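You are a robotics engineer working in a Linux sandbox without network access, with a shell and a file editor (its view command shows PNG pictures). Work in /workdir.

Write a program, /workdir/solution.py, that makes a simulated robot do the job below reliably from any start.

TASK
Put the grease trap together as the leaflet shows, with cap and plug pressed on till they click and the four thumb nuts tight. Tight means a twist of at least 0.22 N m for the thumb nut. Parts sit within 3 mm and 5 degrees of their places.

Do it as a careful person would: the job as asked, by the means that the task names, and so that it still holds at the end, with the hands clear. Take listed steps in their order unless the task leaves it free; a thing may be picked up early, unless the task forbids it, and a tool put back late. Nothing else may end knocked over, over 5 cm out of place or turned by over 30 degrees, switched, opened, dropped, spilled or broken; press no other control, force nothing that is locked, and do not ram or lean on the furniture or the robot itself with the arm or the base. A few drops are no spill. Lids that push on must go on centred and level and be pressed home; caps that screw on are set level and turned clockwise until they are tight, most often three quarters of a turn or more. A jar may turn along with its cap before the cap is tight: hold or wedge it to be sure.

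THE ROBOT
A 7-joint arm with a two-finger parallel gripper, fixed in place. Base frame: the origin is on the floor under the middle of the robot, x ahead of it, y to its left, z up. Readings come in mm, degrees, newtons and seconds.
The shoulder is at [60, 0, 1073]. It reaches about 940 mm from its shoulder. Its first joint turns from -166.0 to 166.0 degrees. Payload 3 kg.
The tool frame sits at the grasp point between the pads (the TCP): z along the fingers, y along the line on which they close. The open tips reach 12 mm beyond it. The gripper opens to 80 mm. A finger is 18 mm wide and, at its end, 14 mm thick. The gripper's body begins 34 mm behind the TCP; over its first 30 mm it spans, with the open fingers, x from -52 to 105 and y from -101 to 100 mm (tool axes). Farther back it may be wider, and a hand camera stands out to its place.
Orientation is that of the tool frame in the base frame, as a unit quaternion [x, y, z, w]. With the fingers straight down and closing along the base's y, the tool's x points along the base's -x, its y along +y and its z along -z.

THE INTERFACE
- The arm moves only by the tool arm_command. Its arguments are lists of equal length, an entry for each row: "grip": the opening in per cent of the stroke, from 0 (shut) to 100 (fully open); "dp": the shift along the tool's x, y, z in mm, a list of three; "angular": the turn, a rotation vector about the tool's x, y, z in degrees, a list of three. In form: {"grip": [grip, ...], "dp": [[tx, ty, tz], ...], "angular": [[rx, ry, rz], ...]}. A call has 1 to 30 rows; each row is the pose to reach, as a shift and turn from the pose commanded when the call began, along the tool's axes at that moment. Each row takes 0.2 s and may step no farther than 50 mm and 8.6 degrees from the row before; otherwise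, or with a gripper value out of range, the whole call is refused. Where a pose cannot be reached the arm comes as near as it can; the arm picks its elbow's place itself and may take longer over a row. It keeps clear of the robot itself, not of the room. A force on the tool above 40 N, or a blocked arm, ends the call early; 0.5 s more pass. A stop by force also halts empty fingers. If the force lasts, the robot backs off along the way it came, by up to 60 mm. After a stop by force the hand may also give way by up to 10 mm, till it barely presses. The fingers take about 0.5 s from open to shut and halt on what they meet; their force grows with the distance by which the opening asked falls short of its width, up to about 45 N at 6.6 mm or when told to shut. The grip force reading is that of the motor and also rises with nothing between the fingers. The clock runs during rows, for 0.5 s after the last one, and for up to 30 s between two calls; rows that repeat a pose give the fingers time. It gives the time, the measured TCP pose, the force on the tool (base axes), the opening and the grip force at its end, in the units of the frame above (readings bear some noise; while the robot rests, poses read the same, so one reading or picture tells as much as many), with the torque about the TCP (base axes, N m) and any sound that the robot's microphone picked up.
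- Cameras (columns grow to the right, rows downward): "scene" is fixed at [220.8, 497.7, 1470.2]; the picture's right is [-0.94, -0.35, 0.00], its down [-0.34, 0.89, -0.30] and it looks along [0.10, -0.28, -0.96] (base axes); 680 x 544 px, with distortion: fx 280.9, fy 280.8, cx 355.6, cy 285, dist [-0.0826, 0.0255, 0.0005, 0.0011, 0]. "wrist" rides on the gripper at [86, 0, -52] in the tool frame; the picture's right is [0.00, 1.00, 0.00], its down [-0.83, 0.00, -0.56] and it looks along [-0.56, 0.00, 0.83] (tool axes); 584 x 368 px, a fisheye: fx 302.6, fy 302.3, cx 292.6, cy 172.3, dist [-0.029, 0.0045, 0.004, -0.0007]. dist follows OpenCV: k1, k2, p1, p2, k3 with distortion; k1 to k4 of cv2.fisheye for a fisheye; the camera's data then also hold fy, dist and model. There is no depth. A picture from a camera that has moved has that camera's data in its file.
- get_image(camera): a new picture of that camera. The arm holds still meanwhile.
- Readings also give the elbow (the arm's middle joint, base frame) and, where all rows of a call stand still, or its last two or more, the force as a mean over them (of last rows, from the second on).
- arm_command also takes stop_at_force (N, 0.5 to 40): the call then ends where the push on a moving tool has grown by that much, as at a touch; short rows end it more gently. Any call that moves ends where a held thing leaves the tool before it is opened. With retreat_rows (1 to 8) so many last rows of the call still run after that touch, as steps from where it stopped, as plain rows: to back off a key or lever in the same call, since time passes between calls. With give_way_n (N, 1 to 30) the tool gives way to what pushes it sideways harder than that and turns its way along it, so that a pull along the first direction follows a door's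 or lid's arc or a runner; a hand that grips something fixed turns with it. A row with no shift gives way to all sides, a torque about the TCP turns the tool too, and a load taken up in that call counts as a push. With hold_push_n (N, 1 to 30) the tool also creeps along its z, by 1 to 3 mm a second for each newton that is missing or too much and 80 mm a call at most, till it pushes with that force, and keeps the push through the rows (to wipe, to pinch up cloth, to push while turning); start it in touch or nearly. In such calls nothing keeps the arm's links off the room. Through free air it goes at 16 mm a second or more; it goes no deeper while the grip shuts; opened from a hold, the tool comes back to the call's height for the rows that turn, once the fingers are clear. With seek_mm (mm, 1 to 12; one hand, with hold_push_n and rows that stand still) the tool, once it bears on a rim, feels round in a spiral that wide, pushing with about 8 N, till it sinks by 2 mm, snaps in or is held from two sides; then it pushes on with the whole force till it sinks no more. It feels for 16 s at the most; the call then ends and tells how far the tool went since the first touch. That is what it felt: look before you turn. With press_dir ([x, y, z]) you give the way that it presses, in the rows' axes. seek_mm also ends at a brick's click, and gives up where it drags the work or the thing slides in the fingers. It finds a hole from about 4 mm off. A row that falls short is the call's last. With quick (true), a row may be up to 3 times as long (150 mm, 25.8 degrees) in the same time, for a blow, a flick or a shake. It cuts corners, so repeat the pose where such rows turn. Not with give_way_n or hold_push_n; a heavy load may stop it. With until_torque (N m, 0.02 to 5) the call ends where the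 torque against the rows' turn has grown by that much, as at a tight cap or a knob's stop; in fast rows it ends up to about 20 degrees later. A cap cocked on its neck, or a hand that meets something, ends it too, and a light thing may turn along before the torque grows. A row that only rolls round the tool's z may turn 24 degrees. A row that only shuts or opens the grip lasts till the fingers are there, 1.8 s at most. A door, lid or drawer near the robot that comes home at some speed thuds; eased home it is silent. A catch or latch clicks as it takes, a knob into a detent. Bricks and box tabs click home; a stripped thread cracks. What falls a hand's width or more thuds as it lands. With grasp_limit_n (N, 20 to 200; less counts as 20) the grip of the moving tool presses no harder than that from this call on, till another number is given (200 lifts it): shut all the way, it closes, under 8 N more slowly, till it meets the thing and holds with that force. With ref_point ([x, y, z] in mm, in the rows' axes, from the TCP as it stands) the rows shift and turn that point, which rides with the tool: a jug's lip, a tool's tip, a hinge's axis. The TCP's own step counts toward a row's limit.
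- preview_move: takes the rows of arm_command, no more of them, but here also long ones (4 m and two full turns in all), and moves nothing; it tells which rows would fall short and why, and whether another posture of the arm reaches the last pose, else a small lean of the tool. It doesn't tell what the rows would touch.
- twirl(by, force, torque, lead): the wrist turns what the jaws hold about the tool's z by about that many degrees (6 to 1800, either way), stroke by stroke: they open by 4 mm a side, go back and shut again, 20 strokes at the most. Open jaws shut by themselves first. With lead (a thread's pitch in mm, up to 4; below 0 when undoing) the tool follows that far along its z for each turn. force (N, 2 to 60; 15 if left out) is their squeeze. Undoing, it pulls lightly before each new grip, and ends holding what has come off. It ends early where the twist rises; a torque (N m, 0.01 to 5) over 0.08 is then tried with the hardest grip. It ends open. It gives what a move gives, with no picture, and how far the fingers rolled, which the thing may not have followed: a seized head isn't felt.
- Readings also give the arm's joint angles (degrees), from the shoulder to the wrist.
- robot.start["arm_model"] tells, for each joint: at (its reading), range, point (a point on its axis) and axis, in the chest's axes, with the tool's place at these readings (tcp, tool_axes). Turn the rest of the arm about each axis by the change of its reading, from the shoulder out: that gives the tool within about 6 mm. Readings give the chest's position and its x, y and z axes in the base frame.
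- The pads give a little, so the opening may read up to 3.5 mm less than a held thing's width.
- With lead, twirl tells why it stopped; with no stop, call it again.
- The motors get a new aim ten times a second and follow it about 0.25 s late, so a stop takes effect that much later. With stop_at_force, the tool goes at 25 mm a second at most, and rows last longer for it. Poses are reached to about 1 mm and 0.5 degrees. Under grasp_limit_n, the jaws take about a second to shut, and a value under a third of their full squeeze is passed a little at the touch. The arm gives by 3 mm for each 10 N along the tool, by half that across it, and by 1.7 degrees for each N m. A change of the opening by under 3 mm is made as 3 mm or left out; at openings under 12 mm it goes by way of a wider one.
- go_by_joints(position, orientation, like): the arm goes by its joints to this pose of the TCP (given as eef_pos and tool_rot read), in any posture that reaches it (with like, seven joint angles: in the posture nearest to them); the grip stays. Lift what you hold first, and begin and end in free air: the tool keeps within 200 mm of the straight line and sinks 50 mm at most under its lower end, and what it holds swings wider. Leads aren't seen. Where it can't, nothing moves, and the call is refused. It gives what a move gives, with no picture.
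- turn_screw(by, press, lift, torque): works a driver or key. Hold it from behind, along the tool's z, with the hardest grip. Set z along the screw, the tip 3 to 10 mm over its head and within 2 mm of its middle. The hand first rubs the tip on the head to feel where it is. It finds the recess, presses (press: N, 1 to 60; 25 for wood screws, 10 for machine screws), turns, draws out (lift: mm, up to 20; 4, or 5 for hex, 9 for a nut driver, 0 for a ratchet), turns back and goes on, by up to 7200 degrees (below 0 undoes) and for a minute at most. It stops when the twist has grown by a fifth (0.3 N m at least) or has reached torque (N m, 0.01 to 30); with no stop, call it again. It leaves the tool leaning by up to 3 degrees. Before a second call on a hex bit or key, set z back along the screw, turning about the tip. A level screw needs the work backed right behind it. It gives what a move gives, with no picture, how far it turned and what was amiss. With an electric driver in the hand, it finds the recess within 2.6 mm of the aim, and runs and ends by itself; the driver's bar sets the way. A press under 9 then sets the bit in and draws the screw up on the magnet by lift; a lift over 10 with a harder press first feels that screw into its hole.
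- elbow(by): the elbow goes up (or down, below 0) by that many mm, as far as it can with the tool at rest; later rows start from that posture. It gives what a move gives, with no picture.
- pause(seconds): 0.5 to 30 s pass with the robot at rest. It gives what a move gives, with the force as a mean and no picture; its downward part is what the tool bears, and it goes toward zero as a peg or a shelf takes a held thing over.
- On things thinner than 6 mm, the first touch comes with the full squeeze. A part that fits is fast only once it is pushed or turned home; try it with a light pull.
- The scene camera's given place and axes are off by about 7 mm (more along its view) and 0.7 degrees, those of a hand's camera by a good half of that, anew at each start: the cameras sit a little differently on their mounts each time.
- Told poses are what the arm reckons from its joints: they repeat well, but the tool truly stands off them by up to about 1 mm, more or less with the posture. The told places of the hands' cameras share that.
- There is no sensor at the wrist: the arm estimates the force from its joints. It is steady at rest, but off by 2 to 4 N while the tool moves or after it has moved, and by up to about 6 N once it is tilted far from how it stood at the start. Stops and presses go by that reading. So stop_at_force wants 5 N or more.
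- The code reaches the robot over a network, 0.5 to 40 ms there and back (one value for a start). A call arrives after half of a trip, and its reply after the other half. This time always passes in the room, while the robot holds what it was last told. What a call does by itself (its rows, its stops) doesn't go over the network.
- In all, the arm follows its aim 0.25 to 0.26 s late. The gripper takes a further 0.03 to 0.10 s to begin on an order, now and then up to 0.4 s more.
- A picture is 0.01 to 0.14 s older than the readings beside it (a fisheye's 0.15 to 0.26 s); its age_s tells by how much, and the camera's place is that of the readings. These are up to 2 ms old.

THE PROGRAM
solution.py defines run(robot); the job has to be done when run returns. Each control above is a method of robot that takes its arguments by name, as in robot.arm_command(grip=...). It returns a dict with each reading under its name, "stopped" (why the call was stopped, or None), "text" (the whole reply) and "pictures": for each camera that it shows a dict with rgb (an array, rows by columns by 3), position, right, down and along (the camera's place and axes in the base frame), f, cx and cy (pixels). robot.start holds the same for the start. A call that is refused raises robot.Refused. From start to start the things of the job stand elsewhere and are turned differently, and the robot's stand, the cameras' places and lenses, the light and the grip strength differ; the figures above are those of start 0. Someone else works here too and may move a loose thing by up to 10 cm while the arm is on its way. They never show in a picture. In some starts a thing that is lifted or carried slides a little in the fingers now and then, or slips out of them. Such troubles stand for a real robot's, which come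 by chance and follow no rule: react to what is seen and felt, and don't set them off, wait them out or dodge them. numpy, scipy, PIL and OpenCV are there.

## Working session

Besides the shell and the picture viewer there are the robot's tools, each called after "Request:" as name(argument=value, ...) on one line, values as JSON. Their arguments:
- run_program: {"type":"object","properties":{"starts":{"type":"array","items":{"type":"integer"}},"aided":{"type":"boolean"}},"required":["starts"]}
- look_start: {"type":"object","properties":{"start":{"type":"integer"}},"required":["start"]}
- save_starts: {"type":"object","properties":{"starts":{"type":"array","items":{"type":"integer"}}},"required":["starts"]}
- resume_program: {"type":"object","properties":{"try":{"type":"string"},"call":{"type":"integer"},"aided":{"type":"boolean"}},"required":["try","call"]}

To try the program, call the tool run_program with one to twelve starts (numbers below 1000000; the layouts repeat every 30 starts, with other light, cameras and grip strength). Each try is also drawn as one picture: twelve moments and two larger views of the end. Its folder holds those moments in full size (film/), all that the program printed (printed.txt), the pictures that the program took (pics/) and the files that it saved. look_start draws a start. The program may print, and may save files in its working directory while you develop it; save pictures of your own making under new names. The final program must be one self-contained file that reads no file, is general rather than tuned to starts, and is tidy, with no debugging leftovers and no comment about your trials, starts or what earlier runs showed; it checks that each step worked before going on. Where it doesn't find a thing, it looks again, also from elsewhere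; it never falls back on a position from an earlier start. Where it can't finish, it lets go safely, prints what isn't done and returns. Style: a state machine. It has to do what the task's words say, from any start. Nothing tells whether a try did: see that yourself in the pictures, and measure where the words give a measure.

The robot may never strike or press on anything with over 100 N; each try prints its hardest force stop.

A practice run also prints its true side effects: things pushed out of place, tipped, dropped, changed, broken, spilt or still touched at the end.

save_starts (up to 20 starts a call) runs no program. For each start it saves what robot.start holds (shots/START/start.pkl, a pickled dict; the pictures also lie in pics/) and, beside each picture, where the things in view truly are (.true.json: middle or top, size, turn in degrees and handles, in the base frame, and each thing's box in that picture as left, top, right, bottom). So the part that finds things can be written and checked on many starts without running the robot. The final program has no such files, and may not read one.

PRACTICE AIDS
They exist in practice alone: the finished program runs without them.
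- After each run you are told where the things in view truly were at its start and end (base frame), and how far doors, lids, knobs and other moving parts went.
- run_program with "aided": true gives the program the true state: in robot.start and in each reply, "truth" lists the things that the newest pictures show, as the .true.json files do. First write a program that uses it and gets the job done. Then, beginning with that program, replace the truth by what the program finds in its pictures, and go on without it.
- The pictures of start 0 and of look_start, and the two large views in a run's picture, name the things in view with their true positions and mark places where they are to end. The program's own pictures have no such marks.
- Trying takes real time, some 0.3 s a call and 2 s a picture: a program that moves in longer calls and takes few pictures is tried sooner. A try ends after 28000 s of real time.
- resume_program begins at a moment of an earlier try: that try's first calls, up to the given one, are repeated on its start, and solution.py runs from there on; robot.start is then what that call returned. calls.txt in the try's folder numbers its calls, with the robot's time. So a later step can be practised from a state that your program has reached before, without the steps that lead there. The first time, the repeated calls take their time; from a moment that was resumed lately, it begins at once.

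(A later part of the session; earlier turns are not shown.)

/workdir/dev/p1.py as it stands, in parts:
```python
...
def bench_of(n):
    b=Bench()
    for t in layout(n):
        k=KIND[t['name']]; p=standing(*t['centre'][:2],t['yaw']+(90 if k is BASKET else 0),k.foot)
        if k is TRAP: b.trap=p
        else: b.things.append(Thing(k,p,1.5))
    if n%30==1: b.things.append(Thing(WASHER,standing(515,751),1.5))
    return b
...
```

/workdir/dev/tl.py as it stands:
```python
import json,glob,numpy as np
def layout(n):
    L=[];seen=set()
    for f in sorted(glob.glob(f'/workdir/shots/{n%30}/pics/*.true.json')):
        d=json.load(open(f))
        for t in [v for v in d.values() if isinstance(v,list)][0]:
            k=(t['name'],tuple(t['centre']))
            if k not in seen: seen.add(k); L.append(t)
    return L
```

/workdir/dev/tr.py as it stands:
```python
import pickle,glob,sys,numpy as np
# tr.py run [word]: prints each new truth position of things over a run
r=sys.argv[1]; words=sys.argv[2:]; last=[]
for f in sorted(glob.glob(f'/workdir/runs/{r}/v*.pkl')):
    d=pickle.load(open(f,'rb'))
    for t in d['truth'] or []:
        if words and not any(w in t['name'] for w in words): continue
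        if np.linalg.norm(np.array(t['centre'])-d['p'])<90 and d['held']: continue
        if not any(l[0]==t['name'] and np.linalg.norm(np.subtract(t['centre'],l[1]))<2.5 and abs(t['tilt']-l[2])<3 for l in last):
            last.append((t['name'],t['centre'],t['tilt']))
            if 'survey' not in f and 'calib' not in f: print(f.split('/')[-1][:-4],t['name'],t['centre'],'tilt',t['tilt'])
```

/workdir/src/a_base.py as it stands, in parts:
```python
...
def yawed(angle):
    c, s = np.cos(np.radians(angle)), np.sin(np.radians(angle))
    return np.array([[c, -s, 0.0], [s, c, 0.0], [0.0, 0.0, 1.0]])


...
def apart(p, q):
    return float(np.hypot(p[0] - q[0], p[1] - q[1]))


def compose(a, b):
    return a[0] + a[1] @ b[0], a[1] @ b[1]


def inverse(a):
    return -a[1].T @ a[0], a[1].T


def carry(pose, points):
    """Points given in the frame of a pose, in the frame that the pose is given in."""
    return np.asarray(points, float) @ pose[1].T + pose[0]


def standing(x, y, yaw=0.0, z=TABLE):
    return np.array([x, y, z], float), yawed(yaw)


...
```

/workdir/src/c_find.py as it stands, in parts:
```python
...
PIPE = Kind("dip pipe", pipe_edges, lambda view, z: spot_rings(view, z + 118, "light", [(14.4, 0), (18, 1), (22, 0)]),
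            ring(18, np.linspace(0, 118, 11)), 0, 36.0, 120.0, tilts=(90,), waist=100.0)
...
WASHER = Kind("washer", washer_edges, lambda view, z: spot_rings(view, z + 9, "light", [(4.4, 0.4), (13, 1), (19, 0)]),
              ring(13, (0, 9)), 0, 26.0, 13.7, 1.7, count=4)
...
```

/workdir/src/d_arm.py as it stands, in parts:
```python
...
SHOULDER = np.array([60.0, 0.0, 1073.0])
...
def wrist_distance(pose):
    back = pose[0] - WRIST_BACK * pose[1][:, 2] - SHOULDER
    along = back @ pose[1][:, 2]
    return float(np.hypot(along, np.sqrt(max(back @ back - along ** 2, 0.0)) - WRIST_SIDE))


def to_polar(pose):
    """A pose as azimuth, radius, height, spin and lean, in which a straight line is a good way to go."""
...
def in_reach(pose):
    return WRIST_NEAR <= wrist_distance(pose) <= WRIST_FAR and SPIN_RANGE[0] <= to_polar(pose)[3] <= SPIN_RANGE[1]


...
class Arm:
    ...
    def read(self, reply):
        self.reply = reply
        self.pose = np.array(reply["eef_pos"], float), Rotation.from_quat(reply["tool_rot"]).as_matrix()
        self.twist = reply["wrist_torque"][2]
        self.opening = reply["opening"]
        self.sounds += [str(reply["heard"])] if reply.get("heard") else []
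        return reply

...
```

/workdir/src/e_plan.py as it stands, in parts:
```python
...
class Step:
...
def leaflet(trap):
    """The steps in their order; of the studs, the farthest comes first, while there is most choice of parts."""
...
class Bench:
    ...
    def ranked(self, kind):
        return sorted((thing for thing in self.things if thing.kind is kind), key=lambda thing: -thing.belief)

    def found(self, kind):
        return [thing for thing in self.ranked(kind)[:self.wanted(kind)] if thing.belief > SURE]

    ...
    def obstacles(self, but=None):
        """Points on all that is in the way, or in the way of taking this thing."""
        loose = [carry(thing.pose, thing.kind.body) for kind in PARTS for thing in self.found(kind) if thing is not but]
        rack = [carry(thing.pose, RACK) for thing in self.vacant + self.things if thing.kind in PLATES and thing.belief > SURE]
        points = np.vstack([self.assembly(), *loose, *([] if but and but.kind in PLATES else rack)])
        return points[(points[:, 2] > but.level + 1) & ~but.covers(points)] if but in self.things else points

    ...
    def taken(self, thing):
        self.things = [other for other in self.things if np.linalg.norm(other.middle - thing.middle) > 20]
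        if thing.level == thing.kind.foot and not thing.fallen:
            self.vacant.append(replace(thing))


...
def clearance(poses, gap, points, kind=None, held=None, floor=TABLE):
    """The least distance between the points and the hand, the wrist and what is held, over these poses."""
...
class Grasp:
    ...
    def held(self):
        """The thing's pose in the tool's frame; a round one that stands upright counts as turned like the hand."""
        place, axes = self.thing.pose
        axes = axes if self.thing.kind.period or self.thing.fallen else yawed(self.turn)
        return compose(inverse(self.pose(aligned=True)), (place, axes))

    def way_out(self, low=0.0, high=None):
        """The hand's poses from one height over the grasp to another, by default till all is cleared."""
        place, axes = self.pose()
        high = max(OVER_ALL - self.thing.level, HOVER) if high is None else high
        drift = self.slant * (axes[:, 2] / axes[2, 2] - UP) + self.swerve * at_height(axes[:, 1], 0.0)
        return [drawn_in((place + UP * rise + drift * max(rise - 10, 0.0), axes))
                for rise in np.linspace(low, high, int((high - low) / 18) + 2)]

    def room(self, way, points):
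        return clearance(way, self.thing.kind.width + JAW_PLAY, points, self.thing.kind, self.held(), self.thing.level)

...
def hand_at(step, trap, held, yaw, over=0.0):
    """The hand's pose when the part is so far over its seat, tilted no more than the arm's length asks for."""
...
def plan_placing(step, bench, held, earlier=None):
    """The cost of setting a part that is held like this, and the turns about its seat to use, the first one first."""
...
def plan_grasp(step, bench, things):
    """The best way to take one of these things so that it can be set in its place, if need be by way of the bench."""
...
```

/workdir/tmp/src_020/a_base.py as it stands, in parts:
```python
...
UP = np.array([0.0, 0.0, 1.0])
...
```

```bash
cd /workdir && cat > dev/p6.py <<'E'
exec(open('dev/p1.py').read().split("if __name__")[0])
for n in map(int,sys.argv[1:]):
    b=bench_of(n); steps=leaflet(b.trap)
    w=max(b.found(WASHER),key=lambda t:apart(t.pose[0],SHOULDER))
    for st in steps[:4]: b.done.append(st); b.taken(b.ranked(st.kind)[0])
    s=carry(inverse(b.trap),w.pose[0]); step=Step(PIPE,(s[0],s[1],3.0),route=(1,))
    g=plan_grasp(step,b,b.found(PIPE)); held=g.held(); c,yaws=plan_placing(step,b,held); b.taken(g.thing)
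    pts=b.obstacles(w); h0=hand_at(step,b.trap,held,yaws[0])
    print(n,s,'pitch',g.pitch,'spin',to_polar(h0)[3],c,wrist_distance(h0))
    for st in steps[4:8]:
        b.done.append(st)
        if st.kind is not PIPE: b.taken(b.ranked(st.kind)[0])
    p0=w.pose[0]
    for y in (195,175,160,145,130,115):
        row=[]
        for x in range(180,321,20):
            w.pose=standing(*carry(b.trap,(x,y,0))[:2])
            g=plan_grasp(steps[11],b,[w])
            best=(-99,0)
            for dy in range(-60,61,10):
                pose=compose((w.pose[0]+UP*3,b.trap[1]@yawed(yaws[0]+dy)),inverse(held))
                if in_reach(pose): best=max(best,(round(clearance([pose],36,pts,PIPE,held)),-abs(dy)))
            row.append(('   none   ' if g is None else f'p{g.pitch:3d} c{g.room(g.way_out(),b.obstacles(w)):3.0f}')+f' t{best[0]:3d}/{-best[1]:2d} |')
        print(y,*row,flush=True)
E
export OMP_NUM_THREADS=1; python3 dev/p6.py 1 > tmp/o1.txt & python3 dev/p6.py 22 26; wait; cat tmp/o1.txt
```

```text
22 [178.9 188.8   0. ] pitch 24 spin 10.0 0.0 686.0812828645902
195 p 24 c-18 t 12/ 0 | p 28 c-18 t 12/ 0 | p 28 c-13 t 12/ 0 | p 28 c-10 t 12/ 0 | p 28 c -9 t 12/ 0 | p-28 c -9 t 12/ 0 | p-28 c  3 t 12/ 0 | p-32 c  9 t 12/ 0 |
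175 p 24 c -3 t 12/10 | p 24 c -4 t 12/ 0 | p 16 c -2 t 12/ 0 | p 16 c -1 t 12/ 0 | p 16 c -6 t 12/ 0 | p 20 c -6 t 12/ 0 | p-20 c  6 t 12/ 0 | p-20 c 10 t 12/ 0 |
160 p  8 c -5 t 10/60 | p 16 c -1 t 12/20 | p 12 c  2 t 12/ 0 | p 12 c  6 t 12/ 0 | p 12 c  6 t 12/ 0 | p 12 c  4 t 12/ 0 | p-12 c  9 t 12/ 0 | p-16 c 12 t 12/ 0 |
145 p 20 c -2 t 10/60 | p  8 c  5 t 12/50 | p  8 c  9 t 12/10 | p  8 c  9 t 12/ 0 | p  8 c 11 t 12/ 0 | p  8 c 11 t 12/ 0 | p  8 c 11 t 12/ 0 | p  8 c 11 t 12/ 0 |
130 p  8 c 10 t 10/60 | p  0 c  8 t 12/50 | p  8 c  9 t 12/20 | p  0 c 10 t 12/10 | p  4 c 10 t 12/ 0 | p  4 c  9 t 12/ 0 | p  8 c 10 t 12/ 0 | p  8 c 12 t 12/ 0 |
115 p  8 c  7 t 11/60 | p  4 c  9 t 12/50 | p -4 c  7 t  7/20 | p  0 c  5 t  7/20 | p  0 c 10 t  9/10 | p  0 c 10 t  9/10 | p  0 c 12 t  9/10 | p  4 c 12 t  9/10 |
26 [141.34 227.81   0.  ] pitch 16 spin 0.0 0.7202569115227788 685.2593485289422
195 p 16 c 12 t 12/ 0 | p 12 c 12 t 12/ 0 | p  8 c 11 t 12/ 0 | p  4 c 10 t 12/ 0 | p  4 c 11 t 12/ 0 | p  8 c 12 t 12/ 0 | p  4 c 11 t 12/ 0 | p  8 c 11 t 12/ 0 |
175 p -8 c  8 t 12/ 0 | p -8 c 11 t 12/ 0 | p -8 c 12 t 12/ 0 | p  0 c 10 t 12/ 0 | p  0 c 10 t 12/ 0 | p  0 c 10 t 12/ 0 | p  0 c 12 t 12/ 0 | p  0 c 12 t 12/ 0 |
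160 p -8 c 10 t 11/10 | p -8 c 12 t 12/10 | p  8 c 11 t 12/ 0 | p  0 c 10 t 12/ 0 | p  0 c 10 t 12/ 0 | p  0 c 10 t 12/ 0 | p  0 c 12 t 12/ 0 | p  0 c 12 t 12/ 0 |
145 p  8 c 10 t  7/10 | p  8 c  9 t 11/20 | p -8 c  8 t 12/ 0 | p  0 c 10 t 12/ 0 | p  0 c 10 t 12/10 | p  0 c 10 t  8/10 | p  0 c  9 t  4/10 | p  0 c  4 t  0/10 |
130 p-12 c  8 t  5/60 | p -8 c  5 t  4/60 | p -4 c  5 t  4/ 0 | p-12 c  4 t  2/10 | p  0 c  2 t -2/10 | p  0 c  1 t -7/ 0 | p  0 c  4 t-11/ 0 | p  0 c  4 t-15/ 0 |
115 p  4 c -3 t  0/50 | p  0 c  2 t -5/10 | p  0 c  1 t -9/ 0 | p  0 c  3 t-12/10 | p  0 c  3 t-16/30 | p  0 c  2 t-15/ 0 | p  0 c -1 t-11/ 0 | p  0 c -1 t -7/ 0 |
1 [ 32.53 195.16   0.  ] pitch -32 spin 165.0 3.339343650385581 701.1958881748832
195 p 28 c-19 t 12/ 0 | p 24 c-13 t 12/ 0 | p 24 c -9 t 12/ 0 | p 24 c -7 t 11/30 | p 24 c -9 t -7/20 | p-24 c -3 t-12/10 | p 24 c -7 t -1/30 | p-24 c -5 t-10/20 |
175 p 24 c -5 t 12/10 | p 24 c -6 t 12/ 0 | p 16 c -2 t 12/ 0 | p 20 c -5 t  1/30 | p 16 c -3 t-15/ 0 | p 16 c -5 t-17/ 0 | p 16 c -2 t-13/10 | p 16 c -4 t -6/20 |
160 p  8 c -3 t 12/50 | p 12 c -1 t 12/10 | p 12 c  4 t 11/30 | p  8 c -3 t -6/30 | p  8 c -3 t-12/20 | p  8 c -5 t -4/30 | p  8 c -4 t-12/10 | p 12 c  0 t-17/ 0 |
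145 p 12 c -0 t  9/60 | p  8 c 11 t 12/20 | p  8 c 10 t  4/20 | p  4 c  1 t-11/10 | p  4 c -1 t-14/10 | p 16 c -3 t-13/10 | p  4 c  1 t -4/30 | p  4 c -3 t-10/ 0 |
130 p  8 c 11 t -2/20 | p  0 c 10 t  6/30 | p  0 c  3 t -3/20 | p  0 c  2 t-16/ 0 | p  4 c -1 t -7/20 | p  0 c -1 t-16/ 0 | p  4 c -1 t-15/ 0 | p  0 c -1 t -8/10 |
115 p  8 c  7 t -7/30 | p  0 c  9 t  0/40 | p  0 c  4 t -7/10 | p  0 c -0 t-14/10 | p  0 c -6 t -5/30 | p  0 c  2 t -3/30 | p  0 c -2 t-12/10 | p  0 c  0 t-15/ 0 |
```

```bash
cd /workdir && for r in 100 110 118 91 92; do echo == $r; grep -E "^\[|>>" runs/020_start$r/printed.txt | sed -n '3,22p' | cut -c1-190; python3 dev/tr.py 020_start$r plate | head -12; done
```

```text
== 100
[51s c36 100r] find screen plate 
[66s c38 115r] approach screen plate at [860.8 388.3 748. ] pitch 12 roll 12 off -45 slant 0 swerve 0 aside False spin -46 room 3
[77s c41 122r] take screen plate 
[88s c45 134r] bring screen plate held [-16.3   0.  139.3] open 4.0 F [2.  0.1 0.2]
[91s c47 140r] insert screen plate 
      >> 110.6 [486.2 517.6 886.9] [2.1 3.2 2.8] open 4.0 ['the tool went since the first touch: [1.7, 1.6, -71.3]']
[111s c51 170r] release screen plate over 0.9 F [2.1 3.2 2.8] xy [-14.5  -0.8]
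[113s c54 173r] check screen plate sounds []
[115s c56 175r] find weir plate 
[118s c58 184r] approach weir plate at [845.2 343.3 748. ] pitch 12 roll 0 off -45 slant 0 swerve 0 aside False spin -43 room -4
[132s c61 193r] take weir plate 
[142s c65 203r] bring weir plate held [-17.5   0.  136.8] open 4.0 F [ 1.2  0.1 -2.4]
[146s c67 208r] insert weir plate 
      >> 164.0 [522.7 480.6 878.1] [ 2.6 -0.4  0.3] open 4.0 ['the tool went since the first touch: [1.1, 1.1, -61.9]', 'stopped in row 5: it sank and bears again, or is held from two sides;
[164s c71 235r] release weir plate over -1.7 F [ 2.6 -0.4  0.3] xy [-1.2  0.5]
[167s c74 239r] check weir plate sounds []
[168s c76 241r] find scum plate 
[171s c78 245r] approach scum plate at [855.7 379.1 748. ] pitch -20 roll -12 off 15 slant 0 swerve 0 aside False spin 134 room 12
[185s c81 253r] take scum plate 
[197s c85 265r] bring scum plate held [-31.6   0.  129.8] open 4.0 F [ 0.9 -0.3 -1. ]
v014_bring weir plate [842.0, 344.0, 817.0] tilt 0
v014_bring scum plate [853.0, 380.0, 817.0] tilt 0
v015_check screen plate [517.0, 548.0, 818.0] tilt 0
v019_check weir plate [553.0, 512.0, 818.0] tilt 0
v023_check scum plate [590.0, 476.0, 818.0] tilt 0
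v075_check screen plate [519.0, 550.0, 818.0] tilt 0
v075_check weir plate [555.0, 514.0, 818.0] tilt 0
== 110
[52s c35 116r] find screen plate 
[67s c37 128r] approach screen plate at [787.6 414.2 748. ] pitch 0 roll -9 off -15 slant 0 swerve 0 aside False spin 77 room 3
[79s c40 137r] take screen plate 
[90s c44 148r] bring screen plate held [-14.4  -0.  132.2] open 4.1 F [ 1.2 -0.5 -1.3]
[93s c46 155r] insert screen plate 
[109s c49 177r] release screen plate over -0.6 F [ 1.6 -0.1  3.9] xy [0.9 0.1]
[112s c52 181r] check screen plate sounds []
[114s c54 183r] find weir plate 
[116s c56 215r] approach weir plate at [732.9 398.3 748. ] pitch 0 roll 0 off 0 slant 0 swerve 0 aside False spin 75 room -6
[140s c59 228r] take weir plate 
[151s c63 239r] bring weir plate held [  0.1   0.  130.6] open 4.1 F [ 0.3  0.1 -0.7]
[154s c65 244r] insert weir plate 
[169s c68 262r] release weir plate over 0.4 F [0.6 0.4 1.1] xy [ 0.4 -0.1]
[172s c71 265r] check weir plate sounds []
[174s c73 267r] find scum plate 
[176s c75 271r] approach scum plate at [769.6 408.2 748. ] pitch 0 roll 3 off 30 slant 0 swerve 0 aside False spin -103 room 12
[192s c81 281r] take scum plate 
[202s c85 291r] bring scum plate held [ 29.9  -0.  131.3] open 4.1 F [ 1.1  0.1 -1.5]
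[208s c87 299r] insert scum plate 
[223s c90 324r] release scum plate over 0.1 F [ 1.2 -0.3  5.1] xy [ 0.2 -0.5]
v015_bring weir plate [732.0, 398.0, 817.0] tilt 0
v015_bring scum plate [769.0, 408.0, 817.0] tilt 0
v016_check screen plate [467.0, 596.0, 818.0] tilt 0
v020_check weir plate [504.0, 559.0, 818.0] tilt 0
v024_check scum plate [541.0, 523.0, 818.0] tilt 0
== 118
[55s c37 120r] find screen plate 
[71s c39 133r] approach screen plate at [714.  528.1 748. ] pitch -4 roll -9 off 15 slant 0 swerve 0 aside False spin 102 room 5
[84s c42 142r] take screen plate 
[95s c46 154r] bring screen plate held [  6.1   0.  132.3] open 4.2 F [-1.6  1.3  0. ]
[99s c48 161r] insert screen plate 
[114s c51 184r] release screen plate over -1.2 F [1.7 0.  6.4] xy [0.6 0.2]
[117s c54 186r] check screen plate sounds []
[119s c56 189r] find weir plate 
[122s c58 215r] approach weir plate at [678.8 483.7 748. ] pitch 0 roll 0 off 0 slant 0 swerve 0 aside False spin -76 room -6
[146s c61 229r] take weir plate 
[156s c65 239r] bring weir plate held [ -0.5   0.  130.8] open 4.2 F [-0.3  1.3  0.4]
[160s c67 245r] insert weir plate 
[176s c70 264r] release weir plate over -1.3 F [-0.5  3.9  4.7] xy [ 0.6 -0. ]
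[178s c73 267r] check weir plate sounds []
[180s c75 269r] find scum plate 
[190s c80 276r] approach scum plate at [ 922.8 -164.6  748. ] pitch 0 roll -18 off -45 slant 0 swerve 0 aside False spin 58 room 12
[200s c83 285r] back_off scum plate 
[204s c84 287r] find scum plate 
[219s c90 298r] find scum plate 
[224s c92 303r] find scum plate 
v016_bring weir plate [679.0, 483.0, 817.0] tilt 0
v016_bring scum plate [702.0, 513.0, 817.0] tilt 0
v017_check screen plate [327.0, 657.0, 818.0] tilt 0
v021_check weir plate [364.0, 620.0, 818.0] tilt 0
v036_check scum plate [402.0, 585.0, 818.0] tilt 0
== 91
[49s c32 109r] find screen plate 
[64s c34 121r] approach screen plate at [718.3 501.2 748. ] pitch 8 roll -3 off -15 slant 1 swerve 0 aside False spin 71 room 3
[77s c37 131r] take screen plate 
[87s c41 143r] bring screen plate held [  3.2   0.  131.5] open 4.0 F [-1.1 -0.2 -1.6]
[91s c43 149r] insert screen plate 
[106s c46 170r] release screen plate over 0.1 F [ 0.5 -0.4  5. ] xy [0.8 0.2]
[109s c49 173r] check screen plate sounds []
[111s c51 176r] find weir plate 
[114s c53 181r] approach weir plate at [648.4 479.6 748. ] pitch 0 roll 0 off 0 slant 0 swerve 0 aside False spin 68 room 4
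[126s c56 190r] take weir plate 
[136s c60 200r] bring weir plate held [  0.4   0.  131. ] open 4.0 F [-1.2 -1.1 -2.2]
[140s c62 206r] insert weir plate 
[155s c65 224r] release weir plate over -0.9 F [-1.2 -0.3  5. ] xy [1.1 0.3]
[157s c68 228r] check weir plate sounds []
[159s c70 230r] find scum plate 
[162s c72 234r] approach scum plate at [685.  490.7 748. ] pitch -4 roll 0 off 0 slant 0 swerve 0 aside False spin 69 room 12
[174s c75 242r] take scum plate 
[184s c79 252r] bring scum plate held [ -9.2   0.  131. ] open 4.0 F [-0.4 -1.3 -1.5]
[188s c81 258r] insert scum plate 
[203s c84 277r] release scum plate over -0.7 F [ 0.5 -0.5  3.7] xy [0.4 0.8]
v015_bring weir plate [648.0, 480.0, 817.0] tilt 0
v015_bring scum plate [684.0, 491.0, 817.0] tilt 0
v016_check screen plate [321.0, 669.0, 818.0] tilt 0
v020_check weir plate [358.0, 633.0, 818.0] tilt 0
v024_check scum plate [394.0, 596.0, 818.0] tilt 0
== 92
[52s c35 119r] find screen plate 
[68s c37 138r] approach screen plate at [721.3 481.2 748. ] pitch 8 roll 0 off -45 slant 0 swerve 0 aside False spin 79 room -0
[85s c40 150r] take screen plate 
[95s c44 160r] bring screen plate held [-26.3  -0.  136.2] open 4.1 F [-0.4 -1.   2.6]
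[99s c46 167r] insert screen plate 
[114s c49 192r] release screen plate over 1.2 F [1.8 0.6 2.9] xy [ 1.8 -0.8]
[117s c52 195r] check screen plate sounds []
[119s c54 197r] find weir plate 
[122s c56 206r] approach weir plate at [651.  452.8 748. ] pitch 0 roll 0 off 0 slant 0 swerve 0 aside False spin 75 room 7
[134s c59 214r] take weir plate 
[144s c63 225r] bring weir plate held [  0.4   0.  130.6] open 4.1 F [ 1.2 -0.4  1.3]
[148s c65 230r] insert weir plate 
[163s c68 250r] release weir plate over 0.1 F [ 1.3 -2.4  2.9] xy [1.  0.1]
[166s c71 253r] check weir plate sounds []
[168s c73 255r] find scum plate 
[170s c75 259r] approach scum plate at [686.4 466.6 748. ] pitch -4 roll 0 off 0 slant 0 swerve 0 aside False spin 76 room 12
[182s c78 266r] take scum plate 
[192s c82 276r] bring scum plate held [ -8.7   0.  130.4] open 4.1 F [ 1.  -0.1  1.4]
[196s c84 281r] insert scum plate 
[211s c87 302r] release scum plate over -0.1 F [1.3 0.  4.9] xy [0.3 0.3]
v016_check screen plate [391.0, 669.0, 818.0] tilt 0
v020_check weir plate [429.0, 633.0, 818.0] tilt 0
v024_check scum plate [465.0, 596.0, 818.0] tilt 0
```

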